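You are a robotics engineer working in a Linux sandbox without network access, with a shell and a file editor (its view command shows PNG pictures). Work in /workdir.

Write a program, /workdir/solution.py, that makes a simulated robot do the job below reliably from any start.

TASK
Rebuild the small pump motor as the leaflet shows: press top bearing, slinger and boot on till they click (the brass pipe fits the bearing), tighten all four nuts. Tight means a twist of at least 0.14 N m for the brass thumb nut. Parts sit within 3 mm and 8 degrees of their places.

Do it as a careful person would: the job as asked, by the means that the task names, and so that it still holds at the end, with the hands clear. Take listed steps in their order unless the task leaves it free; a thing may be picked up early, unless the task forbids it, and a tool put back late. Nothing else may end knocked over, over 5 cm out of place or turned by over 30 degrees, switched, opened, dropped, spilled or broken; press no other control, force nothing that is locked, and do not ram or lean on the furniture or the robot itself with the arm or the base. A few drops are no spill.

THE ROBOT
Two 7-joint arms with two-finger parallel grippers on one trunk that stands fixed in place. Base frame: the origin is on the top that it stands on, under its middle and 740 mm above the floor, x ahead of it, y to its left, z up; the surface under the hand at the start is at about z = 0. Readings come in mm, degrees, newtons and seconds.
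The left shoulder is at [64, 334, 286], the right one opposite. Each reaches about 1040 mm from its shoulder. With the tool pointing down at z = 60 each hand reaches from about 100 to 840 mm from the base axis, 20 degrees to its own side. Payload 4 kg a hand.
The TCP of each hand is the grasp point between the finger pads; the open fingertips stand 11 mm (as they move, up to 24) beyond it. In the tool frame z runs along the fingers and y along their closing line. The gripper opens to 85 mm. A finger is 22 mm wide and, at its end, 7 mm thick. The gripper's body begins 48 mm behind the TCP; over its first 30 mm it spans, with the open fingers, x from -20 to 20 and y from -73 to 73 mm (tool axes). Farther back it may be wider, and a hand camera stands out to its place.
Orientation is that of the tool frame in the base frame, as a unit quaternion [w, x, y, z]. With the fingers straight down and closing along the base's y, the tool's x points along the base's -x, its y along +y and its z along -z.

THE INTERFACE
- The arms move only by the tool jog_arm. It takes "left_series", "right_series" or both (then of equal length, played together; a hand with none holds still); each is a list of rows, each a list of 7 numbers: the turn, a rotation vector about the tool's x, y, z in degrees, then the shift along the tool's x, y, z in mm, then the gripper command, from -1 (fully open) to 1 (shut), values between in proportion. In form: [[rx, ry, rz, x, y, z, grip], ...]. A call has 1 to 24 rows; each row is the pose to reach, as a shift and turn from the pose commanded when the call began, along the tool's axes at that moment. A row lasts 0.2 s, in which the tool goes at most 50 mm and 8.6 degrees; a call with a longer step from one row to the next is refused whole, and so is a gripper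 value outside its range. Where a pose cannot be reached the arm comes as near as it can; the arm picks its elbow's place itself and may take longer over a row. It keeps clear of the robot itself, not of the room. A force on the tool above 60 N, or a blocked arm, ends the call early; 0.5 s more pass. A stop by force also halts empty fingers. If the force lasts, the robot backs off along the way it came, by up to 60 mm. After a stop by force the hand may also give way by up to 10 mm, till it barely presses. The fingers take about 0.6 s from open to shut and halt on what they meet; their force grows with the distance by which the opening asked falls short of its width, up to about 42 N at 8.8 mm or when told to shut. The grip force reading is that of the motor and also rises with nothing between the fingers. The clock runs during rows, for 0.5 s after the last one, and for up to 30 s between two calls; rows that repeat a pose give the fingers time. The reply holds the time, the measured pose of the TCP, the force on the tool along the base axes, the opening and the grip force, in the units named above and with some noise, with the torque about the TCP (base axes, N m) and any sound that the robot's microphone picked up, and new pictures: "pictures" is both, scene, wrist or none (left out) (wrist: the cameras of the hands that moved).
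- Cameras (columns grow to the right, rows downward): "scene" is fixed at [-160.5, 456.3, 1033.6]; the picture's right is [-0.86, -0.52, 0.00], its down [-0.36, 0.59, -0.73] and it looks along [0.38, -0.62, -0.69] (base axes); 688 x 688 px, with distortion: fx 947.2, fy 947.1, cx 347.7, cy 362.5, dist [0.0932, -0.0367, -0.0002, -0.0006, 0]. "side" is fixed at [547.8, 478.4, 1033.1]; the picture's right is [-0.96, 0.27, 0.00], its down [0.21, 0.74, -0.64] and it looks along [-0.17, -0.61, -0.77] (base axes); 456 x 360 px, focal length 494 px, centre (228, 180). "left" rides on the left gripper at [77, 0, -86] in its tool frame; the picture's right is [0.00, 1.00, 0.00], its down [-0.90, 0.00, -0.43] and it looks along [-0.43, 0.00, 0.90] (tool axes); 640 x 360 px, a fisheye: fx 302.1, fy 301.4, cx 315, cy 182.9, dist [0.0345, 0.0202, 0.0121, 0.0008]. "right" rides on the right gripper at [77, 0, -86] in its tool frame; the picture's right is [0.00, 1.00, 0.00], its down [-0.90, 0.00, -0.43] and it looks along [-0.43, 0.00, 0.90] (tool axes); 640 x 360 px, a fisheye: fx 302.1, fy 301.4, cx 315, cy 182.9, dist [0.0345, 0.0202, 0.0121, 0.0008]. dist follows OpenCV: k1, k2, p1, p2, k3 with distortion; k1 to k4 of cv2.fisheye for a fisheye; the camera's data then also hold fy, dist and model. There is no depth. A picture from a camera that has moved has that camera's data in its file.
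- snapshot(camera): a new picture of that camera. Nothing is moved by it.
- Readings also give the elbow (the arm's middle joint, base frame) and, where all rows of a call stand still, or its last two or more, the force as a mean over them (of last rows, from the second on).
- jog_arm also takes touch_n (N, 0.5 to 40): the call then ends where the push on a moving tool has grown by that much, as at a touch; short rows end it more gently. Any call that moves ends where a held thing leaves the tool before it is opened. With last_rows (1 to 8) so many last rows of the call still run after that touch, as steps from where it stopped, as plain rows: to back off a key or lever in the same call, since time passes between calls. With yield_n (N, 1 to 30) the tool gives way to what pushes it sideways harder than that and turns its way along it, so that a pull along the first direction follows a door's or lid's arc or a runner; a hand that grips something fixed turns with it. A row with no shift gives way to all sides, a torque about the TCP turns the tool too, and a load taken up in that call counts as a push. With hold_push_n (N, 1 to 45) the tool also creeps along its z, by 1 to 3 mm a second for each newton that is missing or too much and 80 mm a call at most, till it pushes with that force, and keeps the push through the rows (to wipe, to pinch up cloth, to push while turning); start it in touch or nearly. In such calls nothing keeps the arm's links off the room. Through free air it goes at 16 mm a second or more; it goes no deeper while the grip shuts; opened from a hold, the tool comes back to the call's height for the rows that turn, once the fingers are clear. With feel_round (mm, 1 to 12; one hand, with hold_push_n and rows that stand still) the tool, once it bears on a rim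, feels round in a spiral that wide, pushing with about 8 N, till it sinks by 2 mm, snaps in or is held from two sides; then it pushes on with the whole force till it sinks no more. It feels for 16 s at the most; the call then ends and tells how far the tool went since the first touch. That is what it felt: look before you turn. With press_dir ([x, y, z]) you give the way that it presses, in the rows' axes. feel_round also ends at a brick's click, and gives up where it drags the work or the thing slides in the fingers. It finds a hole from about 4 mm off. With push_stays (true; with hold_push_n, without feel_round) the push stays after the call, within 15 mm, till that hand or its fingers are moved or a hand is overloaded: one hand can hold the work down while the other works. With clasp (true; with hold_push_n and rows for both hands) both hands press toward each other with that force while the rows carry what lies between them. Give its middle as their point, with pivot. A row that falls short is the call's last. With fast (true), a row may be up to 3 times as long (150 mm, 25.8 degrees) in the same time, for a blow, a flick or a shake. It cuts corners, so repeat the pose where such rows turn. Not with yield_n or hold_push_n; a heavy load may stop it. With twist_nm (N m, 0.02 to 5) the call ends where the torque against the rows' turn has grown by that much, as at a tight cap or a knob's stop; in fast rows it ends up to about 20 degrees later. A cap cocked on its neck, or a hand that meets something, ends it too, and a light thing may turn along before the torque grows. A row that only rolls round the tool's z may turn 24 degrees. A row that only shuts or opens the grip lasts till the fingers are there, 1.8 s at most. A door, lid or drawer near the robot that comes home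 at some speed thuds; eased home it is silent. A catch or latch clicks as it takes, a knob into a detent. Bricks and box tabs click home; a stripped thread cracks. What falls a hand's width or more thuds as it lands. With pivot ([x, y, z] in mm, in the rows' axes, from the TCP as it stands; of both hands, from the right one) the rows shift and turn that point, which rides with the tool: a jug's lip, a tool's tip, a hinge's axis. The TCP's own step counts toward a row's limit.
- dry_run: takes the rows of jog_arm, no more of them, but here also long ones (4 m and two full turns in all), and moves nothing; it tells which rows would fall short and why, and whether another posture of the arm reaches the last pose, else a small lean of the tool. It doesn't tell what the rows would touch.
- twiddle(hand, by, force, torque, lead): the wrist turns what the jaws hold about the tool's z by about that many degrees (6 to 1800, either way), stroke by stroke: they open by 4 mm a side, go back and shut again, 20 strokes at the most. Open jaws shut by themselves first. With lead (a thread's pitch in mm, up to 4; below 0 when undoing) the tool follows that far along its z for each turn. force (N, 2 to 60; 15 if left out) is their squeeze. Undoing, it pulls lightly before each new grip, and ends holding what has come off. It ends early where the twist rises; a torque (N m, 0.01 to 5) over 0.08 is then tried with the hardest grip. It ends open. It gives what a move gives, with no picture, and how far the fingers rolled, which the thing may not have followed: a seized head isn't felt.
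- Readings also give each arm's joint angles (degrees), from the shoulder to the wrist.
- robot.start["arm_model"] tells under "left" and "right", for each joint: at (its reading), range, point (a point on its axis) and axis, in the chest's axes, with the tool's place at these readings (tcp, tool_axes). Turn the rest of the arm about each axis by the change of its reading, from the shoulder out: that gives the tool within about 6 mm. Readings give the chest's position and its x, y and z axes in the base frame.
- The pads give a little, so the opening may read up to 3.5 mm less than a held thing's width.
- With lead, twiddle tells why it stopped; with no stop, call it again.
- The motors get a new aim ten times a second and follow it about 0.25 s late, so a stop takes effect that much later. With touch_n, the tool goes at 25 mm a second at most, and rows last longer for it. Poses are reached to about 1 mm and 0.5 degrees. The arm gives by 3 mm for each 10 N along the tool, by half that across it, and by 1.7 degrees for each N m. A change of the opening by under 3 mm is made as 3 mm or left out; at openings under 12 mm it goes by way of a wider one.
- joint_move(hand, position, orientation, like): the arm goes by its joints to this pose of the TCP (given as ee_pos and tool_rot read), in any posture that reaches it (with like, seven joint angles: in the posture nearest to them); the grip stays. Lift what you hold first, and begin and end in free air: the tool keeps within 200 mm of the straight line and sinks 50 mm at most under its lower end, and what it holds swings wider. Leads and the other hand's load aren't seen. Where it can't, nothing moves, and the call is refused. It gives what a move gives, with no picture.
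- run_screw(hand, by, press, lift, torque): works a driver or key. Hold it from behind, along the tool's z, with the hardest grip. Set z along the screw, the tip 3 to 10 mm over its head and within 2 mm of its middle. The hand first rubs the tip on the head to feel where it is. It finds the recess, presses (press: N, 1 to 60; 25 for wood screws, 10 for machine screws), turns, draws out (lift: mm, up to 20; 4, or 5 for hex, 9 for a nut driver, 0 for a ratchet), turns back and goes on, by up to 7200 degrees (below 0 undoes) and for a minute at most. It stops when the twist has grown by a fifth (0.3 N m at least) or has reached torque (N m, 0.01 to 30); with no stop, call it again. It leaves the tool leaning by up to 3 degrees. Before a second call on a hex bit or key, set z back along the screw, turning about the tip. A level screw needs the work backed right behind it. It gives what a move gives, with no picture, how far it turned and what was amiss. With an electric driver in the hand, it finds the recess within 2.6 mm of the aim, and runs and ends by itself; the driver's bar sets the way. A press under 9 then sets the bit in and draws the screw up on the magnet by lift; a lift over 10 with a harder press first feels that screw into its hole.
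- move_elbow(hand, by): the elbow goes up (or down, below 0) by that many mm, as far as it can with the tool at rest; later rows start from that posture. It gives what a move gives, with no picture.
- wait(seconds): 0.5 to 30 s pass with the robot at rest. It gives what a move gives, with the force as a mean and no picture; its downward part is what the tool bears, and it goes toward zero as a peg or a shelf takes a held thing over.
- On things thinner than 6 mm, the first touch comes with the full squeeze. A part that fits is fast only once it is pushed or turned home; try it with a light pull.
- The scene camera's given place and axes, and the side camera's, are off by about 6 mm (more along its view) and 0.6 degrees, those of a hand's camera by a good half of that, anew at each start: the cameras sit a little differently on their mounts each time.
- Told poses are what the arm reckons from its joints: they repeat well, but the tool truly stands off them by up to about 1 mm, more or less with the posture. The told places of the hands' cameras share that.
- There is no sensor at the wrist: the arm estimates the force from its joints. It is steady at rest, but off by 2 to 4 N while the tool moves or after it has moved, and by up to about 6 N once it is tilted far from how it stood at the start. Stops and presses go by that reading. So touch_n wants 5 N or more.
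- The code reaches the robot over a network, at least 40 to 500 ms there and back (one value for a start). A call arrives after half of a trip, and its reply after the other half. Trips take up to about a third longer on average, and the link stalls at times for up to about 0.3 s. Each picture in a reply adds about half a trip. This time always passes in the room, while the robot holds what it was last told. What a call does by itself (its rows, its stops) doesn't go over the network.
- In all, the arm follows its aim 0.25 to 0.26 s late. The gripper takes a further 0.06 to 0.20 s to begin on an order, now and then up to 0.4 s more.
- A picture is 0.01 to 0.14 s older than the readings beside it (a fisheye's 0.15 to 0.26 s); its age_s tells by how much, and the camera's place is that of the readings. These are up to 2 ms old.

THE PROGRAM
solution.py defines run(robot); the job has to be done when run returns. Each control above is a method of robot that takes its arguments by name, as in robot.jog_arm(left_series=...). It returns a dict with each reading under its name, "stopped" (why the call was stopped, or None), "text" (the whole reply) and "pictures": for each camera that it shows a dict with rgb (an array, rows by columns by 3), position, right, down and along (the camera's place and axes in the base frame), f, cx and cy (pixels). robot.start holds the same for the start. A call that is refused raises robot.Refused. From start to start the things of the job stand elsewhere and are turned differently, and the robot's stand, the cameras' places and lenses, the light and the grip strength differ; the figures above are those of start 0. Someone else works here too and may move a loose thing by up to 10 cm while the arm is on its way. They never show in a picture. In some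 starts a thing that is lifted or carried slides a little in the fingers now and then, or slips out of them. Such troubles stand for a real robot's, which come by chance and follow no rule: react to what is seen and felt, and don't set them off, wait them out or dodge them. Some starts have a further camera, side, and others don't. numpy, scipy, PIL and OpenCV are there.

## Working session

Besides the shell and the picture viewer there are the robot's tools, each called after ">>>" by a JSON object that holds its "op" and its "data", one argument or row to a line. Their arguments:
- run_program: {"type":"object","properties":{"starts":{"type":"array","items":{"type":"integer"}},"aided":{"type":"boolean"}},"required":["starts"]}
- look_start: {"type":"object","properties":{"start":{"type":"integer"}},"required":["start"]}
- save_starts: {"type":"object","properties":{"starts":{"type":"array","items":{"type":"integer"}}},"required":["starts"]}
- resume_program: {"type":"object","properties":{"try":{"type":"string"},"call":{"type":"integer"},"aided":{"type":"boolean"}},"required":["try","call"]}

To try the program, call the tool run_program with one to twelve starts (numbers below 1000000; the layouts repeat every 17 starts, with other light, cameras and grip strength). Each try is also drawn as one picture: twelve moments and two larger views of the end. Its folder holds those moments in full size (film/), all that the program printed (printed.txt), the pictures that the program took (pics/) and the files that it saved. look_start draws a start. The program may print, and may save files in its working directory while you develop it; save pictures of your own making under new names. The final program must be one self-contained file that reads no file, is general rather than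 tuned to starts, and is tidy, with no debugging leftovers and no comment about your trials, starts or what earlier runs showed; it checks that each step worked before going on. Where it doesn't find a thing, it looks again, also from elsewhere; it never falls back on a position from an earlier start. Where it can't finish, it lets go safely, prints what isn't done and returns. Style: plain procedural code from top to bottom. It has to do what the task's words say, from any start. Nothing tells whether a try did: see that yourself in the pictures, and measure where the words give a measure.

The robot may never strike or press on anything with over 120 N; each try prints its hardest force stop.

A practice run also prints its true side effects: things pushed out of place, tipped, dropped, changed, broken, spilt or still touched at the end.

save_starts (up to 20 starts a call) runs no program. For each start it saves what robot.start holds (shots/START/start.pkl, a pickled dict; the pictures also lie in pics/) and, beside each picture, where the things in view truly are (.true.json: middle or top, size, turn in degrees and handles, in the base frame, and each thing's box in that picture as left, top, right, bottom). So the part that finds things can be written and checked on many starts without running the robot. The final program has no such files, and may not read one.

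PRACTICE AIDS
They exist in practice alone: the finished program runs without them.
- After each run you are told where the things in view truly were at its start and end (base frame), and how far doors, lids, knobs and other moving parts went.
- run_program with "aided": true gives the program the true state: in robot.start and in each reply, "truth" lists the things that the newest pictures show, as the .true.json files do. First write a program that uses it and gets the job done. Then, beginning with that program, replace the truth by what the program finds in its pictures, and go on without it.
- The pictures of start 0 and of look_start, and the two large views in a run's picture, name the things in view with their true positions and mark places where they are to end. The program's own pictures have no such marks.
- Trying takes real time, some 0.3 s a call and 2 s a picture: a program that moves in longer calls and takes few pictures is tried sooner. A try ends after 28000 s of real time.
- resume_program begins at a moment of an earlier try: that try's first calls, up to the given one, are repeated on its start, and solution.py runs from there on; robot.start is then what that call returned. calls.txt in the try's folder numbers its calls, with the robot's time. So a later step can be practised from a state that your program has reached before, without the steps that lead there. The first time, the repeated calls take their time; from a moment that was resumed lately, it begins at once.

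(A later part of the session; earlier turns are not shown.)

```bash
cd /workdir; cat dev/src/30_edges.py dev/src/35_jig.py dev/src/40_find.py
```

```text
# ---------------------------------------------------------------- fitting outlines to edges

def circle(x, y, z, r, count=None):
    """Points on a level circle, each followed by its tangent."""
    count = count or int(np.clip(4 * r, 20, 64))
    a = (np.arange(count) + 0.5) * 2 * np.pi / count
    return np.stack([x + r * np.cos(a), y + r * np.sin(a), z + 0 * a, -np.sin(a), np.cos(a), 0 * a], 1)


def segment(a, b, count):
    a, b = np.array(a, float), np.array(b, float)
    along = a + (b - a) * (np.arange(count)[:, None] + 0.5) / count
    return np.hstack([along, np.tile((b - a) / np.linalg.norm(b - a), (count, 1))])


def flanks(x, y, r, z0, z1, eye):
    """The two upright lines that bound a cylinder as it is seen from the eye."""
    d = eye[:2] - [x, y]
    if np.linalg.norm(d) < r + 20:
        return np.zeros((0, 6))
    half = math.degrees(math.acos(r / np.linalg.norm(d)))
    feet = [[x, y] + r * unit(bearing_of(d) + side * half) for side in (1, -1)]
    return np.vstack([segment([*p, z0], [*p, z1], int((z1 - z0) / 1.6) + 1) for p in feet])


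def placed(edges, origin, axes):
    return np.hstack([edges[:, :3] @ axes.T + origin, edges[:, 3:] @ axes.T])


def hidden(points, eye, tubes, slack=0.35):
    """Which points lie behind tubes (inner radius, outer radius, foot, top) about the z axis."""
    d, out = eye - points, np.zeros(len(points), bool)
    d[d[:, 2] == 0, 2] = 1e-3
    nearest = -(points[:, :2] * d[:, :2]).sum(1) / ((d[:, :2] ** 2).sum(1) + 1e-9)
    for inner, outer, z0, z1 in tubes:
        t0, t1 = np.sort([(z - points[:, 2]) / d[:, 2] for z in (z0 + slack, z1 - slack)], 0).clip(0, 1)
        r = [np.hypot(*(points[:, :2] + t[:, None] * d[:, :2]).T) for t in (t0, t1, np.clip(nearest, t0, t1))]
        out |= (t1 > t0) & (r[2] < outer - slack) & (np.maximum(r[0], r[1]) > (inner + slack if inner else -1))
    return out


def in_view(cam, edges):
    return edges[sample(cam.clear, project(cam, edges[:, :3])) > 0.9]


def pixels_and_normals(cam, edges):
    pixels = project(cam, edges[:, :3])
    t = project(cam, edges[:, :3] + 0.1 * edges[:, 3:]) - pixels
    t /= np.linalg.norm(t, axis=1, keepdims=True) + 1e-9
    return pixels, np.stack([t[:, 1], -t[:, 0]], 1)


def lengths(cam, edges):
    """How much of each piece of an outline is left as the camera sees it slantwise."""
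    rays = edges[:, :3] - cam.eye
    return np.linalg.norm(np.cross(rays, edges[:, 3:]), axis=1) / np.linalg.norm(rays, axis=1) + 1e-6


def shifted(cam, image, points, shifts):
    """The image at these points, for each small shift of them."""
    pixels = project(cam, points)
    slope = np.stack([project(cam, points + e) - pixels for e in np.eye(3)], -1)
    return sample(image, pixels + np.einsum('pij,sj->spi', slope, shifts))


def edge_score(cam, edges, shifts):
    """For each shift of the outline, how well it lies on edges of its own direction (up to 1)."""
    if not len(edges):
        return np.zeros(len(shifts))
    n, t = pixels_and_normals(cam, edges)[1], shifted(cam, cam.tensor, edges[:, :3], shifts)
    across = t[..., 0] * n[:, 0] ** 2 + 2 * t[..., 1] * n[:, 0] * n[:, 1] + t[..., 2] * n[:, 1] ** 2
    g = np.sqrt(np.maximum(across, 0)) - np.sqrt(np.maximum(t[..., 0] + t[..., 2] - across, 0))
    return np.average(g / (np.abs(g) + 12), 1, lengths(cam, edges))


def nearest_edges(cam, pixels, normals, reach):
    """The strongest edge near each pixel along its normal: where it lies, and its weight."""
    s = np.arange(-math.ceil(2 * reach) - 3, math.ceil(2 * reach) + 4) * 0.5
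    tangents = np.stack([-normals[:, 1], normals[:, 0]], 1)
    profile = sum(sample(cam.image, (pixels + k * tangents)[:, None] + s[:, None] * normals[:, None])
                  for k in (-1, 0, 1)) / 3
    g, s = np.linalg.norm(profile[:, 3:] - profile[:, :-3], axis=2), s[2:-3] + 0.25
    peaks = g[:, 1:-1] * (g[:, 1:-1] >= np.maximum(g[:, :-2], g[:, 2:]))
    i, rows = np.argmax(peaks * np.exp(-0.5 * (1.5 * s / reach) ** 2), 1), np.arange(len(g))
    a, b, c = g[rows, i], g[rows, i + 1], g[rows, i + 2]
    offset = s[i] + 0.25 * np.clip((a - c) / np.minimum(a - 2 * b + c, -1e-6), -1, 1)
    return pixels + offset[:, None] * normals, np.clip((peaks[rows, i] - 4) / 16, 0, 1)


def fit_edges(model, start, spread, reaches=(2.5, 2, 1.5), prior=None):
    """Fits model(x), a list of (camera, outline), to the pictures.

    Returns x and the share of the outline that lies on an edge.
    """
    x, spread = np.array(start, float), np.array(spread, float)
    prior = x.copy() if prior is None else np.array(prior, float)
    if sum(len(edges) for _, edges in model(x)) < 8:
        return x, 0.
    for reach in reaches:
        found = []
        for cam, edges in model(x):
            pixels, normals = pixels_and_normals(cam, edges)
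            found.append((normals, *nearest_edges(cam, pixels, normals, reach)))

        def misfit(x):
            return np.concatenate([((project(cam, edges[:, :3]) - at) * normals).sum(1)
                                   for (cam, edges), (normals, at, _) in zip(model(x), found)])

        strength, r0 = np.concatenate([f[2] for f in found]), misfit(x)
        slope = np.stack([(misfit(x + 0.01 * e) - r0) / 0.01 for e in np.eye(len(x))], 1)
        step = np.zeros(len(x))
        for k in range(6):
            w = strength / (1 + ((r0 + slope @ step) / max(0.4, reach / (2 + k))) ** 2)
            normal = slope.T @ (w[:, None] * slope) + np.diag(spread ** -2)
            step = -np.linalg.solve(normal, slope.T @ (w * r0) + (x - prior) / spread ** 2)
        x = x + step
    S.dbg = (model(x), found, np.sqrt(np.diag(np.linalg.inv(normal))))  #DBG
    return x, float(np.mean((np.abs(r0 + slope @ step) < 0.7) & (strength > 0.2)))


# ---------------------------------------------------------------- the jig

def jig_outline(eye):
    """The edges of the bare jig that show from the eye, in the jig's frame."""
    edges = [segment((x, -45, 8), (x, 45, 8), 24) for x in (-64.1, -52.5)]
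    edges += [circle(0, 0, 26.9, 15.25), circle(0, 0, 26.9, 19.6)]
    if eye[0] < 65:
        edges.append(segment((65.1, -58, 8), (65.1, 58, 8), 24))
    for side in (1, -1):
        edges.append(segment((-64, 45.1 * side, 8), (-52.5, 45.1 * side, 8), 5))
        edges += [circle(58 * end, 54 * side, 11.1, 3.85, 10) for end in (1, -1)]
        if eye[1] * side < 62:
            edges.append(segment((-60, 61.8 * side, 8), (60, 61.8 * side, 8), 24))
    edges += [stud_outline(x, y, 70, eye) for x, y in STUDS]
    return np.vstack(edges)


def stud_outline(x, y, foot, eye):
    tip = circle(x, y, STUD_TOP, 2.35, 16)
    away = (tip[:, :2] - [x, y]) @ unit(bearing_of([x, y] - eye[:2])) > 0.3
    return np.vstack([tip[away], flanks(x, y, 2.35, foot, STUD_TOP - 1, eye)])


def rough_jig(cams):
    """Looks for a blue square with a grey middle in green surroundings. Returns its place or None."""
    x, y = np.meshgrid(np.arange(100, 700, 3.), np.arange(-600, 400, 3.), indexing='ij')
    a, b = np.meshgrid(np.arange(-90, 91, 3.), np.arange(-90, 91, 3.))
    r, m = np.hypot(a, b), np.maximum(abs(a), abs(b))
    score = 0
    for cam in cams:
        pixels = project(cam, np.dstack([x, y, 0 * x + 8]))
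        tone, seen = sample(cam.tone, pixels), sample(cam.clear, pixels)
        blue = seen * (tone[..., 2] > 0.25) * (tone[..., 2] - tone[..., 1] > 0.35)
        green = seen * (np.abs(tone[..., 1:]).max(2) < 0.1)
        score = score + cv2.filter2D(blue, -1, ((m < 60) & (r > 44)) * 1. - (r < 38) - (m > 70))
        score = score + cv2.filter2D(green, -1, (m > 70) * 0.15 - (m < 60) * 0.5)
    best = np.unravel_index(score.argmax(), score.shape)
    log('rough jig', x[best], y[best], score[best])
    return np.array([x[best], y[best]]) if score[best] > 500 else None


def calibrate(cams, rough):
    """Fits the camera's mount and the jig's pose to views of the jig. Returns them and the fit's quality."""
    origin, shifts, outlines, found = np.array([*rough, 0]), disc_grid(22, 1), [], []
    for cam in cams:
        flat = jig_outline(cam.eye - origin)
        flat = flat[flat[:, 2] < 12]
        yaws = [np.median([f[1] for f in found])] if found else np.arange(-9, 10, 1.5)
        scores = np.array([edge_score(cam, in_view(cam, placed(flat, origin, spin(a))), shifts) for a in yaws])
        i, j = np.unravel_index(scores.argmax(), scores.shape)
        found.append((origin + shifts[j], yaws[i]))
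    slope = np.vstack([np.hstack([np.eye(2), -cam.told_axes[:, :2].T]) for cam in cams])
    guess = np.linalg.solve(slope.T @ slope + np.diag([0, 0, 0.01, 0.01, 0.01]),
                            slope.T @ np.concatenate([f[0][:2] for f in found]))
    origin, axes = np.array([*guess[:2], 0]), spin(found[0][1])
    for cam in cams:
        cam = mounted(cam, np.array([*guess[2:], 0, 0, 0]))
        edges = in_view(cam, placed(jig_outline((cam.eye - origin) @ axes), origin, axes))
        outlines.append(placed(edges, -origin @ axes, axes.T))

    def model(x):
        return [(mounted(cam, x[:6]), placed(edges, x[6:9], spin(x[9]))) for cam, edges in zip(cams, outlines)]

    start = np.array([*guess[2:], 0, 0, 0, *origin, found[0][1]])
    x, quality = fit_edges(model, start, [4, 4, 4, 0.4, 0.4, 0.4, 9, 9, 0.3, 3], (4, 3, 2.5, 2, 1.5, 1.5),
                           prior=np.r_[np.zeros(6), start[6:]])
    log('calibration', x, quality)
    return x[:6], x[6:9], x[9], quality


# ---------------------------------------------------------------- how parts look

def radius_of(kind):
    return max(tube[1] for tube in SHAPES[kind])


def reach_of(kind):
    return 58 if kind == 'bell' else radius_of(kind)


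def height_of(kind):
    return max(tube[3] for tube in SHAPES[kind])


def resting(kind, xy, tilt=0, yaw=0, **more):
    """A part on the bench: its middle is over xy, and its top is tilted toward the yaw."""
    return SimpleNamespace(**{'kind': kind, 'xy': np.array(xy), 'tilt': tilt, 'yaw': yaw, 'tight': False, **more})


def frame_of(part):
    """The place of a resting part's foot, and its axes."""
    axes = spin(part.yaw) @ turn_about((0, 1, 0), part.tilt)
    low = (rim_points(part.kind) @ axes[2]).min() if part.tilt else 0
    return np.array([*(part.xy - axes[:2, 2] * height_of(part.kind) / 2), S.bench - low]), axes


@functools.lru_cache(None)
def rim_points(kind):
    """Points on the outer rims of a part, in its own frame."""
    rims = [circle(0, 0, z, outer, 24) for _, outer, *ends, _ in SHAPES[kind] for z in ends]
    return np.vstack(rims + [circle(0, 0, 4, reach_of(kind), 24)] * (kind == 'bell'))[:, :3]


def part_outline(kind, eye):
    """The edges of a part that show from the eye, in the part's frame."""
    tubes, height = [tube[:4] for tube in SHAPES[kind]], height_of(kind)
    near, far = (3, 2) if eye[2] > height / 2 else (2, 3)
    side_on = np.hypot(*eye[:2]) > 1.2 * abs(eye[2] - height / 2)
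    rims = {(r, tube[near]) for tube in tubes for r in tube[:2] if r}
    rims |= {(tube[1], tube[far]) for tube in tubes if side_on or tube[far] in (0, height) and tube[3] - tube[2] > 8}
    edges = [circle(0, 0, z, r) for r, z in sorted(rims)]
    edges += [flanks(0, 0, outer, z0, z1, eye) for _, outer, z0, z1 in tubes if z1 - z0 > (3 if side_on else 15)]
    edges = np.vstack(edges)
    return edges[~hidden(edges[:, :3], eye, tubes)]


def outline_in(cam, kind, foot, axes):
    """The edges of a part that the camera sees, in the base frame."""
    return in_view(cam, placed(part_outline(kind, (cam.eye - foot) @ axes), foot, axes))


def likeness(cam, colour):
    """How much each pixel looks like that colour (0 to 1), also where glare has washed it out."""
    def near(middle, spread):
        return 1 / (1 + (((cam.tone - np.float32(middle)) / np.float32(spread)) ** 2).sum(-1) ** 2 / 4)

    if colour not in cam.likes:
        middle, spread = np.array(COLOURS[colour])
        like = near(middle, spread)
        if colour in ('red', 'blue', 'orange', 'brass'):
            pale = 0.35 * middle + 0.65 * np.array([0, 0.15, 0.07])
            like = np.maximum(like, 0.85 * near([0.4, *pale[1:]], [0.4, *np.maximum(0.35 * spread[1:], 0.08)]))
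        cam.likes[colour] = np.maximum(like, 0.6 * near(*COLOURS['glare'])) if colour == 'brass' else like
    return cam.likes[colour]


@functools.lru_cache(None)
def skin(tube, grown=0):
    """Points all over a tube that has grown by that much."""
    inner, outer, z0, z1 = np.array(tube[:4]) + [0, grown, -grown, grown]
    rings = [(inner + share * (outer - inner), z) for share in (0.3, 0.7) for z in (z0, z1)]
    rings += [(outer, z) for z in np.linspace(z0, z1, 2 + int((z1 - z0) / 5))[1:-1]]
    return np.vstack([circle(0, 0, z, r, 16)[:, :3] for r, z in rings])


def colour_score(cam, kind, foot, axes, shifts):
    """For each shift, how well a part has its colours, with the mat all round it and not in its bore."""
    tubes, eye = [tube[:4] for tube in SHAPES[kind]], (cam.eye - foot) @ axes

    def share(points, colour):
        points = in_view(cam, points @ axes.T + foot)
        return shifted(cam, likeness(cam, colour), points, shifts).sum(1) / (len(points) + 1e-6), len(points) ** 0.5

    faces = [share(skin(tube)[~hidden(skin(tube), eye, tubes)], tube[4])
             for tube in SHAPES[kind] + [TERMINALS] * (kind == 'capacitor') if tube[4]]
    halo = np.vstack([skin(tube, 2.5) for tube in tubes])
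    halo = halo[~hidden(2 * halo - eye, eye, [(0, *tube[1:]) for tube in tubes], -1.2)]
    score = sum(s * weight for s, weight in faces) / (sum(weight for _, weight in faces) + 1e-6)
    if kind in ('spring', 'bearing'):
        score *= 1 - share(circle(0, 0, 6, tubes[0][0] / 2.5, 8)[:, :3], SHAPES[kind][0][4])[0]
    return score * (0.3 + 0.7 * share(halo, 'mat')[0])


def match(cams, part, reach, step=0.7, leeway=0.):
    """The part at its best place within reach: how sure that is (0 to 1), and how much of the pictures it explains.

    The leeway is added to the score of its edges, where they may be faint or not yet well placed.
    """
    frame, shifts = frame_of(part), disc_grid(reach, step)
    outlines = [outline_in(cam, part.kind, *frame) for cam in cams]
    edges = np.mean([edge_score(cam, outline, shifts) for cam, outline in zip(cams, outlines)], 0)
    colours = np.mean([colour_score(cam, part.kind, *frame, shifts) for cam in cams], 0)
    scores = (edges + leeway + 0.2 * (part.kind == 'spring')) * colours
    best, length = scores.argmax(), sum(lengths(cam, outline).sum() for cam, outline in zip(cams, outlines))
    return resting(part.kind, part.xy + shifts[best, :2], part.tilt, part.yaw, sure=scores[best], edges=edges[best],
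                   merit=scores[best] * length ** 0.4)


# ---------------------------------------------------------------- finding the parts

def view_weight(cam, points):
    """How well the camera sees these points: best from near, from above and clear of the fingers."""
    d = cam.eye - points
    return sample(cam.clear, project(cam, points)) * (d[..., 2] / (d * d).sum(-1) * 300) ** 4


def best_views(cams, kind, xy, count=4):
    rim = circle(*xy, SHAPES[kind][0][3], SHAPES[kind][0][1], 12)[:, :3]
    weights = [view_weight(cam, rim).min() for cam in cams]
    return [cams[i] for i in np.argsort(weights)[::-1][:count] if weights[i] >= 0.1 * max(weights)]


def examine(cams, kind, xy):
    """Fits a part that stands upright near xy."""
    return match(best_views(cams, kind, xy), resting(kind, xy), 4 + radius_of(kind) / 5)


def ground_grid(low, high, step=2.):
    x, y = np.meshgrid(np.arange(low[0], high[0], step), np.arange(low[1], high[1], step), indexing='ij')
    return np.dstack([x, y, 0 * x + S.bench])


def colour_map(cams, colour, points):
    """How much a grid of points looks like that colour, and how much like the mat, over all views."""
    total, weight = 0, 0.02
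    for cam in cams:
        w = view_weight(cam, points)[..., None] ** 0.5
        likes = np.dstack([likeness(cam, colour) * (1 - likeness(cam, 'mat')), likeness(cam, 'mat')])
        total, weight = total + w * sample(likes, project(cam, points)), weight + w
    return cv2.split(np.float32(total / weight))


def ring_mean(image, inner, outer):
    g = np.arange(-round(outer / CELL), round(outer / CELL) + 1) * CELL
    ring = np.abs(np.hypot(*np.meshgrid(g, g)) - (inner + outer) / 2) <= (outer - inner) / 2
    return cv2.filter2D(image, -1, ring / ring.sum(), borderType=cv2.BORDER_CONSTANT)


def peaks_of(score, ground, apart, count):
    peaks = np.argwhere((score >= cv2.dilate(score, np.ones((int(apart / CELL) * 2 + 1,) * 2))) & (score > 0.03))
    return [ground[i, j, :2] for i, j in sorted(peaks, key=lambda p: -score[p[0], p[1]])[:count]]


def candidates(cams, kind, ground):
    """The cells of a ground grid where the part's plainest face has its colour, with the mat round it."""
    inner, outer, _, z, colour = SHAPES[kind][0]
    face, mat = colour_map(cams, colour, ground + [0, 0, z])
    around = ring_mean(mat, radius_of(kind) + 2.1, radius_of(kind) + 8)
    return peaks_of(ring_mean(face, inner, outer) * around ** (2 if kind == 'spacer' else 1), ground, 8, 24)


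def find_parts(cams, wanted):
    """The best upright match for each wanted kind of part, so that no two of them overlap."""
    ground = ground_grid(S.jig[:2] + [-420, -490], S.jig[:2] + [190, 240])
    rivals = {'nut', 'sleeve'} if {'nut', 'sleeve'} & set(wanted) else set()
    matches = [examine(cams, kind, xy) for kind in sorted(set(wanted) | rivals) for xy in candidates(cams, kind, ground)]
    for part in matches:
        part.merit = part.sure + (radius_of(part.kind) > 25)
        if any(kind == part.kind and np.linalg.norm(xy - part.xy) < 8 for kind, xy in S.let_down):
            part.merit /= 2
    wanted, taken, found = list(wanted), [], []
    for part in sorted(matches, key=lambda p: -p.merit):
        if part.sure < 0.16 or np.abs(part.xy - S.jig[:2]).max() < 62 or any(
                np.linalg.norm(part.xy - p.xy) < radius_of(part.kind) + reach_of(p.kind) - 6 for p in taken):
            continue
        taken.append(part)
        if part.kind in wanted:
            wanted.remove(part.kind)
            found.append(part)
    return found


def make_out(cams, kind, xy):
    """The pose, among all in which a part can rest on the bench near xy, that suits the pictures best."""
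    size = np.hypot(radius_of(kind), height_of(kind) / 2)
    step, options = (12 if size < 25 else 8 if size < 50 else 5), []
    for tilt in range(0, 1 if kind == 'spring' else 91 if kind in EITHER_WAY_UP else 181, 30):
        rough = [match(cams, resting(kind, xy, tilt, yaw), size * 0.7, size / 16, size / 300)
                 for yaw in range(0, 360 if tilt % 180 else 1, step)]
        for part in sorted(rough, key=lambda p: -p.merit)[:6 if tilt == 90 else 2]:
            best = match(cams, part, 1 + size / 12, 0.5)
            for by in (step / 2, step / 2, step / 4, step / 8) if tilt % 180 else ():
                turns = [(0, by), (0, -by)] + [(1.2 * by, 0), (-1.2 * by, 0)] * (tilt != 90)
                near = [match(cams, resting(kind, best.xy, best.tilt + a, best.yaw + b), 2, 0.5) for a, b in turns]
                best = max(near + [best], key=lambda p: p.merit)
            best.merit *= 0.85 if tilt % 90 else 1
            options.append(best)
    S.options = sorted(options, key=lambda p: -p.merit)  #DBG
    return max(options, key=lambda p: p.merit)


def ear_outline(yaw):
    rims = [circle(*(50 * unit(yaw + 45 + 90 * i)), 12, r) for i in range(4) for r in (2.9, 7.3)]
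    rims = np.vstack(rims)
    return rims[np.hypot(rims[:, 0], rims[:, 1]) > 46]


def pinpoint(cam, part):
    """Measures a part on the bench from close by. Returns whether it is still about where it was."""
    near = match([cam], part, 4 + radius_of(part.kind) / 5)
    log('pinpoint', part.kind, near.xy - part.xy, near.sure, near.edges)
    if near.sure < 0.15 and near.edges < 0.45:
        S.let_down.append((part.kind, part.xy))
        return False
    part.xy = near.xy
    if part.tilt:
        return True
    origin = np.array([*part.xy, S.bench])
    edges = part_outline(part.kind, cam.eye - origin)
    if part.kind == 'bell':
        part.yaw = max(range(90), key=lambda a: edge_score(
            cam, in_view(cam, placed(ear_outline(a), origin, np.eye(3))), disc_grid(1, 1)).max())
        edges = np.vstack([edges, ear_outline(part.yaw)])
    edges = placed(in_view(cam, placed(edges, origin, np.eye(3))), -origin, np.eye(3))
    x, share = fit_edges(lambda x: [(cam, placed(edges, origin + [x[0], x[1], 0], spin(x[2])))], [0, 0, 0],
                         [1, 1, 1 if part.kind == 'bell' else 0.01])
    log('   fit', x, share)
    part.xy, part.yaw = part.xy + x[:2], part.yaw + x[2]
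    return True


def nameplate(cams, xy):
    """Which way the stator's nameplate faces, by how much that is in doubt, and how well each side was seen."""
    angles = np.arange(360)
    normals = np.array([[*unit(a), 0] for a in angles])
    foot, contrast, weight = normals * 41.3 + [*xy, S.bench], 0, 1e-6
    for cam in cams:
        pixels = project(cam, foot + np.array([[[0, 0, z]] for z in (27, 33, 39, 45, 51, 67, 70, 73)]))
        light, d = sample(cam.tone, pixels)[..., 0], cam.eye - foot - [0, 0, 40]
        facing = (d * normals).sum(1) / (d * d).sum(1) * 300
        w = np.maximum(facing - 0.12, 0) ** 2 * sample(cam.clear, pixels).min(0)
        contrast, weight = contrast + w * (np.median(light[:5], 0) - light[5:].mean(0)), weight + w
    seen = np.minimum(weight / 0.02, 1)
    evidence = seen * (np.clip(contrast / weight, 0, 0.6) - 0.3)
    scores = np.array([evidence[np.abs(wrap(angles - a)) <= 42].sum() for a in angles])
    likely = wrap(angles[scores > scores.max() - 0.6] - scores.argmax())
    return scores.argmax() + likely.mean(), np.ptp(likely) + 360 * (scores.max() < 4), seen
```

```bash
cd /workdir; cat dev/fake.py; echo -------; cat dev/fake2.py; echo ------; cat dev/exp2.py; echo -----; cat dev/build.py; cat dev/lg.sh dev/tr.sh; cat dev/v.py
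```

```text
# offline logic test: python3 dev/fake.py [layouts]
exec(open('dev/v.py').read())
import copy,os
QUIET=not os.environ.get('V')
def states():
    out={}
    for d in sorted(glob.glob('runs/02[23]_start*')):
        out[int(d.split('start')[1])%17]=load(d+'/state_0.pkl')
    ref=out[0]
    for s,o in load('dev/state007.pkl').items():
        if s not in out:
            n=copy.deepcopy(ref); n.update({k:o[k] for k in ('heights','wall','jig','jig_yaw','bench','loose','corner')})
            for p in n['loose']: p.tight=False; p.yaw=0.
            for p in n['loose']:
                if p.kind=='stator': p.yaw=[t['yaw'] for t in truth(s) if 'stator' in t['name']][0]+180
            out[s]=n
    for o in out.values():
        o['heights'][o['heights']==11]=8
        o.update(refused=[],let_down=[],home=None,bare=None)
        for p in o['loose']: p.tilt=0
        vars(S).update(o); draw_disc(o['heights'],(0,0),50,999)
    return dict(sorted(out.items()))
class Fake:
    class Refused(Exception): pass
    def __init__(s,q):
        s.q=q; s.p,s.R=arm_points(q)[:2]; s.w=85; s.t=0; s.n=0; s.pics=0; s.jm=0; s.short=[]
    def reply(s,**k):
        s.n+=1; x,y,z,w=Rotation.from_matrix(s.R).as_quat()
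        return {'right_ee_pos':s.p.tolist(),'right_tool_rot':[w,x,y,z],'right_width':s.w,'right_ft_force':[0,0,0],'right_joint angles':s.q.tolist(),'stopped':None,'pictures':{'right':None},'time_s':s.t,**k}
    def track(s):
        for i in range(40):
            tcp,axes,points,joints=arm_points(s.q)
            e=np.r_[(s.p-tcp)/300,Rotation.from_matrix(s.R@axes.T).as_rotvec()]
            if abs(e).max()<1e-3: break
            J=np.vstack([np.cross(joints,tcp-points).T/300,joints.T]); st=J.T@np.linalg.solve(J@J.T+1e-4*np.eye(6),e)
            s.q=np.clip(s.q+np.degrees(st)*min(1,.2/abs(st).max()),*S.arm.range.T)
        else: s.short.append((STEP[0],s.p.round().tolist()))
        if arm_points(s.q)[2][[3,5],1].min()<S.wall+50: s.short.append(('wall',STEP[0]))
    def jog_arm(s,right_series,pictures,**k):
        assert 1<=len(right_series)<=24
        rows=np.array(right_series); d=np.diff(np.vstack([np.zeros(7),rows]),axis=0)
        assert np.linalg.norm(d[:,3:6],axis=1).max()<=50 and np.linalg.norm(d[:,:3],axis=1).max()<=8.6
        r=rows[-1]; s.p=s.p+s.R@r[3:6]; s.R=s.R@Rotation.from_rotvec(r[:3],degrees=True).as_matrix(); s.track()
        w=(1-r[6])*42.5
        s.w=w if w>0 else (2*KIND[0] if KIND[0] else 0)
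        s.t+=0.2*len(rows)+1; s.pics+=pictures!='none'
        return s.reply(heard='snap')
    def joint_move(s,hand,position,orientation,like):
        s.t+=abs(np.array(like)-s.q).max()/20+1; s.jm+=1
        s.q=np.array(like); s.p=np.array(position); w,x,y,z=orientation; s.R=Rotation.from_quat([x,y,z,w]).as_matrix(); return s.reply()
    def twiddle(s,hand,by,lead,torque):
        turn=-100 if s.q[6]>0 else 100
        s.R=s.R@spin(-turn); s.q[6]+=turn; s.track(); s.w=33
        if by<1700: return s.reply(**{'fingers rolled':min(by,850)})
        s.tw=getattr(s,'tw',0)+1
        return s.reply(**{'fingers rolled':500 if s.tw<5 else 3,'stopped':'the torque asked for'})
KIND=[None]; STEP=[0]; EV=[]
def note(*a): pass
def keep(*a): pass
def versus_truth(): pass
def hand_view(picture,tcp,axes,width): return SimpleNamespace(tcp=tcp,tool=axes,eye=tcp+axes@[77,0,-86])
def pinpoint(cam,part): return True
def gauge(cam,slide): pass
def blank_out(*a): pass
def examine(cams,kind,xy): return resting(kind,xy)
def nameplate(cams,xy): return [p.yaw for p in S.loose if p.kind=='stator'][0],0,0
def in_view(cam,e): return e
def edge_score(*a): return np.array([1.])
def find_tip(cam): pass
def map_bench(cams): pass
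def find_parts(*a): return S.loose
_close=close_on
def close_on(part): KIND[0]=hold_of(part)[0]; return _close(part)
def shifted(*a): return np.ones((1,1))
def likeness(*a): pass
_press=press_top
def press_top(*a):
    KIND[0]=None
    global jog
    j=jog
    def jj(pose,**k): return j(raised(pose,6) if k.get('touch_n')==5 else pose,**k)
    jog=jj
    try: return _press(*a)
    finally: jog=j
_tight=is_tight
def is_tight(r): _tight(r); return TIGHT
_aside=set_aside
def set_aside(**k): EV.append('%s:%s(%d)'%(STEP[0],S.held.kind,held_lean())); return _aside(**k)
_route=find_route
ROUTES=[]
def find_route(room,goal,least):
    r=_route(room,goal,least); ROUTES.append(0 if r is None else len(r)); return r
if __name__=='__main__':
  for s,st in states().items():
    if sys.argv[1:] and str(s) not in sys.argv[1:]: continue
    vars(S).clear(); vars(S).update(copy.deepcopy(st)); TIGHT=s%2; EV.clear(); ROUTES.clear()
    pose=np.array([*(S.jig[:2]+[-130,30]),300,0,0]); S.robot=F=Fake(posture(pose)); S.reply=F.reply(); S.aim,S.aim_axes=tool(); t0=time.time(); ok='OK'
    for i,step in enumerate(STEPS):
        STEP[0]=i; log('===',step[0])
        try: step[1](*step[2:])
        except Trouble as e: ok='FAIL %s: %s'%(step[0],e); break
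    else:
        get_clear(); view_from([*(S.jig[:2] + [0, -60]), 300, 0, 0])
    print(s,ok,'t %.0f calls %d jm %d pics %d cpu %.0f'%(F.t,F.n,F.jm,F.pics,time.time()-t0),'noroute',ROUTES.count(0),'via',sum(r>3 for r in ROUTES),' '.join(EV),F.short[:3],flush=True)
-------
# righting feasibility on the fake robot
exec(open('dev/fake.py').read().split("if __name__")[0])
_let=let_go; LAST=[None]
def let_go():
    tcp,axes=tool(); a=axes@S.held.axes[:,2]; tilt=math.degrees(math.acos(np.clip(a[2],-1,1)))
    LAST[0]=(0 if tilt<35 else 90 if tilt<135 else 180,bearing_of(a)); EV.append('[%d fall %.0f]'%(tilt,load_points(tcp,axes)[:,2].min()-S.bench)); _let()
def study(kind,xy): return resting(kind,xy,*LAST[0])
CASES=[('spacer',90),('sleeve',90),('nut',90),('nut',180),('boot',90),('boot',180),('capacitor',90),('rotor',90),('pipe',90),('fan',180),('stator',90),('slinger',180)]
for s,st in states().items():
    if sys.argv[1:] and str(s) not in sys.argv[1:]: continue
    rng=np.random.default_rng(s)
    for kind,tilt in CASES:
        vars(S).clear(); vars(S).update(copy.deepcopy(st)); EV.clear(); STEP[0]=''
        done=[x[2] for x in STEPS if x[1] is fit]; done=done[:done.index(kind if kind!='pipe' else 'bell')]; S.fitted=done
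        for k in done:
            for p in S.loose:
                if p.kind==k: S.loose=[q for q in S.loose if q is not p]; break
        p=[q for q in S.loose if q.kind==kind][0]; room=free_room([p]); home=p.xy.copy()
        for i in range(200):
            p.tilt=tilt; p.yaw=rng.random()*360; p.xy=home+(S.jig[:2]-home)*rng.random()+rng.normal(size=2)*25; f,a=frame_of(p)
            if gap(room,rim_points(kind)@a.T+f,0)>0 and np.abs(p.xy-S.jig[:2]).max()>65: break
        rel=(p.xy-S.jig[:2]).round()
        pose=np.array([*(S.jig[:2]+[-130,30]),300,0,0]); S.robot=F=Fake(posture(pose)); S.reply=F.reply(); S.aim,S.aim_axes=tool(); t0=time.time(); ok='OK'
        try: standing(kind)
        except Trouble as e: ok='FAIL %s'%e
        print(s,kind,tilt,rel,round(p.yaw),ok,'cpu %.0f'%(time.time()-t0),' '.join(EV),F.short[:2] or '',flush=True)
------

def run(robot):
    vars(S).update(robot=robot, reply=robot.start, mount=np.zeros(6), heights=None, wall=-999, held=None, pipe=None,
                   width=85, centres=[], loose=[], fitted=[], clicked=[], tip=np.zeros(2))
    S.aim, S.aim_axes = tool()
    read_arm(robot.start)
    survey(find_jig())
    checkpoint(0, '')
    rng = np.random.default_rng(int(abs(S.mount[0]) * 1e4))
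    for part in sorted(S.loose, key=lambda p: height_of(p.kind) + 100 * (p.kind in ('rotor',))):
        try:
            if part.kind == 'stator' and rng.random() < 0.5: continue
            g = next(grasps(part, free_room([part])), None)
            if g is None or abs(g[0][4]) > 30: continue
            TAG[0] = 'take'
            take(part)
            h = rng.choice([45, 100, 170, 170]); kind = part.kind
            a = here(); a[2] += h - depth()
            move(a)
            for k in range(12):
                d = np.r_[unit(rng.random() * 360) * 25, 0, 0, 0]
                if all(hand_gap(free_room(), (a + s * d)[:3], tool_axes(*a[3:]), 60) > 5 and reachable(a + s * d) for s in (-1, 1, 2)): break
            else: d = 0 * d
            move(a - d)
            w = min(85, opening() + 10); S.held = None; S.width = w
            rows = [[0, 0, 0, *((d[:3] * 0.75 * (i + 1)) @ S.aim_axes).tolist(), -1. if 0 else (1. if i < 1 else float(1 - w / 42.5))] for i in range(4)]
            call('jog_arm', right_series=rows + rows[-1:] * 6, pictures='none')
            move(raised(here(), max(0, 200 - here()[2])))
            S.loose.append(part)
            TAG[0] = 'fallen %s %d %.1f %.1f' % (kind, h, *part.xy)
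            n = 0
            for out, turn in ((0, 0), (70, 100), (70, -100), (70, 180), (70, 0)):
                side = bearing_of(part.xy - S.base)
                pose = np.array([*(part.xy + out * unit(side + turn)), 170 + 40 * (kind == 'rotor'), side, 0])
                if n < 3 and hand_gap(free_room(), pose[:3], tool_axes(*pose[3:]), 85) > 10 and reachable(pose):
                    view_from(pose); n += 1
            ts = [t for t in S.reply['truth'] if kind in t['name']]
            t = min(ts, key=lambda t: np.linalg.norm(t['centre'][:2] - part.xy)) if ts else None
            log('DROP', kind, h, t and (np.array(t['centre']) - [*part.xy, 0]), t and t['tilt'], t and t['yaw'])
        except Trouble as e:
            log('TROUBLE', e)
            try:
                if S.held: let_go()
                get_clear()
            except Trouble: pass
    TAG[0] = 'survey'
    try: survey([])
    except Trouble: pass
-----
#!/usr/bin/env python3
# build.py [final] | [resume RUNFOLDER STEP]
import sys,glob,re,base64,zlib,ast
final='final' in sys.argv
src=''.join(open(f).read() for f in sorted(glob.glob('/workdir/dev/src/*.py')) if not(final and 'dbg' in f))
if final:
    src=''.join(l for l in src.splitlines(True) if not l.rstrip().endswith('#DBG') and not l.strip().startswith('log('))
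else:
    state='None'
    if 'resume' in sys.argv:
        d,step=sys.argv[2:4]
        state=repr(base64.b64encode(zlib.compress(open(f'{d}/state_{step}.pkl','rb').read())).decode())
        n=re.findall(r'=== step %s after call (\d+)'%step,open(d+'/log.txt').read())[-1]
        print('resume',d,'call',n); src+=f'\nFIRST={step!r}\nCALLS[0]={n}\n'
    last=[a[5:] for a in sys.argv if a.startswith('last=')]
    src+=f'\nSTATE={state}\nLAST={last[0] if last else 99}\n'
if not final: src+='''
_run = run
def run(robot):
    try: _run(robot)
    except Done: pass
'''
if final: src=src.replace('\n         survey(find_jig())','\n        survey(find_jig())')
ast.parse(src); open('/workdir/solution.py','w').write(src); print(len(src.splitlines()),'lines')
#!/bin/bash
# lg.sh RUN [from-step] : short log, only contact calls
f=$(ls -d /workdir/runs/$1*|head -1)/log.txt
sed -n "/=== step ${2:-}/,\$p" $f | grep -v -E "picture|travel \[|joint  \[|jog_a  \[[^A-Z]*F \[[^]]*\] *$|   fit " | sed -E 's/^\[([0-9]+) [0-9/]+\] +/\1 /; s/ +/ /g' | cut -c1-220
#!/bin/bash
# tr.sh RUN [before] [after] [max]: log round troubles
f=$(ls -d /workdir/runs/$1|head -1)/log.txt
echo "--- $1"; grep -v -E "   fit |picture" $f | grep -m${4:-9} -B${2:-6} -A${3:-0} TROUBLE | sed -E 's/^\[([0-9]+) [0-9/]+\] +/\1 /; s/ +/ /g' | cut -c1-200
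# offline loader: exec(open('dev/v.py').read())
import pickle,glob,json,sys,time
for _f in sorted(glob.glob('/workdir/dev/src/*.py')):
    if 'dbg' not in _f: exec(compile(open(_f).read(),_f,'exec'))
np.set_printoptions(suppress=True,precision=2,linewidth=170)
QUIET=False
def log(*a):
    if not QUIET: print(*a)
def load(p): return pickle.load(open(p,'rb'))
def grid(ims,n,path='v/a.png'):
    h=max(i.shape[0] for i in ims); w=max(i.shape[1] for i in ims)
    ims=[cv2.copyMakeBorder(np.ascontiguousarray(i),0,h-i.shape[0],0,w-i.shape[1],0) for i in ims]
    while len(ims)%n: ims.append(ims[0]*0)
    cv2.imwrite(path,np.vstack([np.hstack(ims[i:i+n]) for i in range(0,len(ims),n)])[...,::-1])
def truth(s): return json.load(open(f'/workdir/shots/{s%17}/pics/000_scene.true.json'))['things']
def crop(cam,centre,half,px=300,edges=None,found=None,gamma=0.7):
    u=project(cam,np.array(centre,float)); k=px/(2*half*302/np.linalg.norm(np.array(centre)-cam.eye))
    M=np.array([[-k,0,px/2+k*u[0]],[0,-k,px/2+k*u[1]]])
    im=cv2.warpAffine((255*(cam.rgb/255.)**gamma).astype(np.uint8),M,(px,px),flags=cv2.INTER_CUBIC)
    if edges is not None:
        for i,p in enumerate(project(cam,edges[:,:3])):
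            good=found is None or (np.linalg.norm(p-found[1][i])<0.7 and found[2][i]>0.2)
            cv2.circle(im,tuple(np.round(M@[*p,1]).astype(int).tolist()),1 if px>=250 else 0,(255,0,255) if good else (0,255,255),-1)
    return im
def show(i,centre,half,px=300):
    cam,edges=S.dbg[0][i]; return crop(cam,centre,half,px,edges,S.dbg[1][i])
def pic(run,n):
    v=load(glob.glob(f'/workdir/runs/{run}*/p{n:03d}.pkl')[0]); S.mount=v['mount']; S.held=v['held']; S.jig=v['jig']; S.jig_yaw=v['jig_yaw']; S.bench=0 if v['jig'] is None else v['jig'][2]
    cam=hand_view(v,v['tcp'],v['R'],v['width']); cam.v=v; return cam
def zoom(run,ns,box=(215,100,415,330),k=1.6,cols=4,gamma=0.7):
    grid([cv2.resize((255*(pic(run,n).rgb[box[1]:box[3],box[0]:box[2]]/255.)**gamma).astype(np.uint8),None,fx=k,fy=k,interpolation=cv2.INTER_CUBIC) for n in ns],cols)
```

```bash
cd /workdir; export OMP_NUM_THREADS=1; V=1 python3 dev/fake.py 13 | tail -20 | cut -c1-220; cat dev/sub.py
```

```text
=== fit the wave spring
take spring [156.2  271.95  26.71  10.     0.  ] 41.0
travel [156.2  271.95  61.21  10.     0.  ] [[200.0, 99.0, 300.0], [156.0, 272.0, 61.0]]
travel [330.2   68.55  73.71   0.    -0.  ] [[156.0, 272.0, 57.0], [330.0, 69.0, 245.0]]
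foot [0.0, 0.0, 24.0] seat 26
=== fit the bottom bearing
take bearing [169.5  115.85  27.62  20.     0.  ] 42
travel [169.5  115.85  64.62  20.     0.  ] [[330.0, 69.0, 205.0], [170.0, 116.0, 125.0]]
travel [ 277.5  -163.45  212.62    0.     -0.  ] [[170.0, 116.0, 128.0], [278.0, -163.0, 213.0]]
dry fit 88.0
set aside bearing [180.2  -76.45  27.62  27.19  -0.  ] 0
travel [180.2  -76.45  57.62  27.19   0.  ] [[278.0, -163.0, 178.0], [180.0, -76.0, 248.0]]
take bearing [108.9  104.55  27.62   0.     0.  ] 42
travel [108.9  104.55  64.62   0.     0.  ] [[180.0, -76.0, 205.0], [109.0, 105.0, 85.0]]
travel [330.2   68.55  74.62   0.    -0.  ] [[109.0, 105.0, 88.0], [330.0, 69.0, 248.0]]
foot [0.0, 0.0, 22.5] seat 24.5
inspect bearing 1.0 1.0 -8 1.0
=== fit the stator
travel [ -57.05 -199.08  150.    195.      0.  ] None
13 FAIL fit the stator: no way leads to where the hand has to go t 99 calls 57 jm 7 pics 12 cpu 5 noroute 4 via 0 2:bearing(0) []
def sub(p,a,b,n=1):
    p='/workdir/dev/src/'+p; s=open(p).read(); assert s.count(a)>=1,(p,a); open(p,'w').write(s.replace(a,b) if n==0 else s.replace(a,b,n))
def cut(f,a,b,new):
    p='/workdir/dev/src/'+f; s=open(p).read(); i=s.index(a); j=s.index(b,i) if b else len(s); open(p,'w').write(s[:i]+new+s[j:])
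```

View /workdir/start0/pics/000_scene.png

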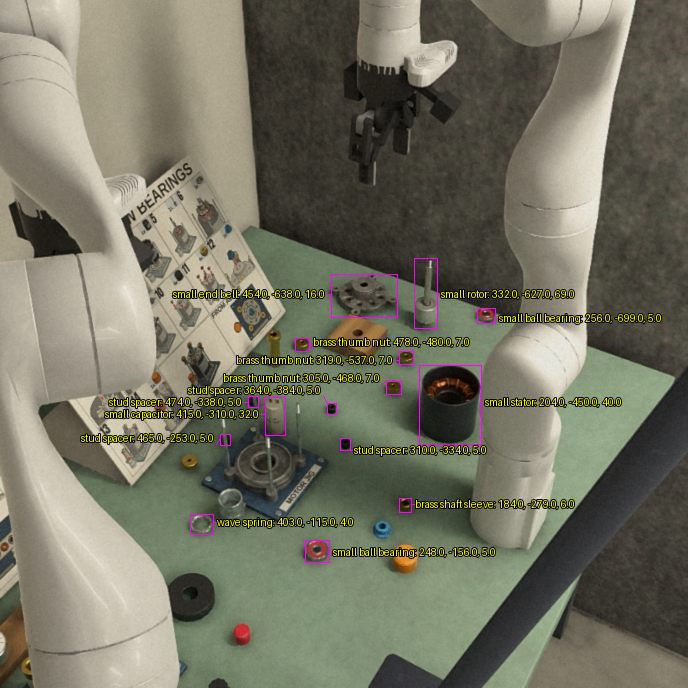

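```bash
cd /workdir; ls runs | tr '\n' ' '; echo; for f in runs/02[2-4]_*/log.txt runs/01[5-9]_*/log.txt runs/02[01]_*/log.txt; do n=$(grep -c "TROUBLE.*slipped" $f); if [ $n -gt 0 ]; then echo "== $f $n"; grep -v picture $f | grep -B2 "TROUBLE.*slipped" | sed -E 's/ +/ /g' | cut -c1-170; fi; done
```

```text
002_start0 003_start0 004_start0 005_start0 005_start13 005_start8 006_start0 007_start0 007_start12 007_start13 007_start14 007_start15 007_start3 007_start4 007_start7 007_start9 008_start0 008_start9 009_start0 010_start9 011_start9 012_start9 013_start9 014_start9 015_start9 016_start9 017_start9 018_start9 019_start9 020_start9 021_start9 022_start102 022_start103 022_start104 022_start105 022_start106 022_start107 022_start108 022_start109 022_start110 023_start112 023_start113 023_start118 024_start0 024_start1 024_start2 024_start3 024_start4 024_start5 025_start10 025_start11 025_start12 025_start13 025_start14 025_start15 025_start16 025_start17 025_start6 025_start7 025_start8 025_start9 026_start19 026_start20 026_start21 026_start24 026_start26 026_start29 026_start32 026_start33 
== runs/024_start0/log.txt 7
[121 272/373] held truly off by [-0.4 0.7 -0. ] tilt 0 told tilt 0.2
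[122 275/376] jog_a [ 205.6 -451.1 99.5 1.5 15. ] w 0.0 F [-1. 1. 0.4] stopped in row 3 : the held thing left the tool
[122 275/376] TROUBLE the stator slipped out of the fingers
--
[146 339/464] jog_a [ 203.7 -447.3 209.9 1.5 15. ] w 0.0 F [1.6 1.7 0.6] stopped in row 3 : the held thing left the tool
[146 339/464] TRUTH small stator [203.0, -422.0, 40.0] yaw 3.0 tilt 0 [0.0, 80.0]
[146 339/464] TROUBLE the stator slipped out of the fingers
--
[168 400/547] held truly off by [-1.1 0.8 -0.2] tilt 0 told tilt 0.1
[169 402/549] jog_a [ 202.2 -421.2 98.8 -8. 15. ] w 68.0 F [-0.1 1. -0.1] stopped in row 3 : the held thing left the tool
[169 402/549] TROUBLE the stator slipped out of the fingers
--
[193 465/638] jog_a [ 200.6 -419.7 208.6 -14.5 15. ] w 32.0 F [-0.7 1.6 0.2] stopped in row 3 : the held thing left the tool
[193 465/638] TRUTH small stator [202.0, -404.0, 40.0] yaw 0.0 tilt 0 [0.0, 80.0]
[193 465/638] TROUBLE the stator slipped out of the fingers
--
[298 713/977] joint [ 314.4 -159.2 207.5 2.5 0.1] w 0.0 F [-1. 1.6 0.9] stopped : the held thing left the tool heard: thud
[298 713/977] TRUTH brass shaft sleeve [309.0, -151.0, 6.0] yaw -114.0 tilt 0 [0.0, 12.0]
[298 713/977] TROUBLE the sleeve slipped out of the fingers
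--
[335 797/1104] held truly off by [ 0.5 0.3 -0.5] tilt 1 told tilt 0.1
[336 799/1106] jog_a [ 425.5 -405.5 58.3 0. -0. ] w 20.4 F [-2. 1.4 -0.5] 
[336 799/1106] TROUBLE the bearing slipped out of the fingers
--
[362 860/1189] joint [ 398. -268.9 208.5 0. -0. ] w 0.0 F [-0.7 1.4 0.3] stopped : the held thing left the tool
[362 860/1189] TRUTH small ball bearing [357.0, -229.0, 102.0] yaw 68.0 tilt 155 [90.0, 114.0]
[362 860/1189] TROUBLE the bearing slipped out of the fingers
== runs/024_start3/log.txt 1
[208 395/652] jog_a [378.9 67.9 197.7 0. 0. ] w 21.7 F [-0.4 1.5 -0.2] 
[209 396/655] jog_a [379. 67.5 234.4 0. 0. ] w 0.0 F [ 0.2 1.4 -1. ] stopped in row 4 : the held thing left the tool
[209 396/655] TROUBLE the pipe slipped out of the fingers
```

```bash
cd /workdir; for f in runs/*/log.txt; do n=$(grep -c "left the tool\|slipped" $f); if [ $n -gt 0 ]; then echo "== $f $n"; grep -v picture $f | grep "left the tool\|slipped" | sed -E 's/ +/ /g' | cut -c1-170 | head -8; fi; done | grep -v 024_start0 | head -60; grep -l "slid" runs/*/printed.txt runs/*/log.txt | head
```

```text
[122 275/376] jog_a [ 205.6 -451.1 99.5 1.5 15. ] w 0.0 F [-1. 1. 0.4] stopped in row 3 : the held thing left the tool
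[122 275/376] TROUBLE the stator slipped out of the fingers
[146 339/464] jog_a [ 203.7 -447.3 209.9 1.5 15. ] w 0.0 F [1.6 1.7 0.6] stopped in row 3 : the held thing left the tool
[146 339/464] TROUBLE the stator slipped out of the fingers
[169 402/549] jog_a [ 202.2 -421.2 98.8 -8. 15. ] w 68.0 F [-0.1 1. -0.1] stopped in row 3 : the held thing left the tool
[169 402/549] TROUBLE the stator slipped out of the fingers
[193 465/638] jog_a [ 200.6 -419.7 208.6 -14.5 15. ] w 32.0 F [-0.7 1.6 0.2] stopped in row 3 : the held thing left the tool
[193 465/638] TROUBLE the stator slipped out of the fingers
== runs/024_start3/log.txt 2
[209 396/655] jog_a [379. 67.5 234.4 0. 0. ] w 0.0 F [ 0.2 1.4 -1. ] stopped in row 4 : the held thing left the tool
[209 396/655] TROUBLE the pipe slipped out of the fingers
== runs/025_start13/log.txt 2
[62 126/254] joint [248.4 14.1 172.7 12. 0.1] w 0.0 g33 F [ 1.1 -3.4 1.9] stopped : the held thing left the tool heard: thud
[62 126/254] TROUBLE the bearing slipped out of the fingers
== runs/025_start14/log.txt 4
[46 121/228] joint [ 419.8 -165.8 190.9 65.9 12.5] w 0.0 g25 F [ 1. -0.7 2.4] stopped : the held thing left the tool heard: thud
[46 121/228] TROUBLE the rotor slipped out of the fingers
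[257 574/1024] jog_a [ 260.6 -479.4 101.9 0. -0. ] w 0.0 g25 F [-0.5 1. 0.4] stopped in row 2 : the held thing left the tool
[257 574/1024] TROUBLE the pipe slipped out of the fingers
== runs/025_start6/log.txt 2
[266 525/1089] joint [ 342. -147. 202.4 115.8 -0.1] w 0.0 g23 F [-0.9 1.1 -0.4] stopped : the held thing left the tool heard: thud
[266 525/1089] TROUBLE the spacer slipped out of the fingers
== runs/026_start24/log.txt 2
[331 652/1077] jog_a [ 483.2 -610.6 262.5 0. -0. ] w 0.0 g27 F [ 1.8 -1.3 0.7] stopped in row 4 : the held thing left the tool
[331 652/1077] TROUBLE the rotor slipped out of the fingers
== runs/026_start33/log.txt 2
[193 381/638] jog_a [ 244.8 -297.5 129.4 -10. 15. ] w 0.0 g27 F [-0.9 -2.1 2.4] stopped in row 1 : the held thing left the tool heard: thud
[193 381/638] TROUBLE the nut slipped out of the fingers
```

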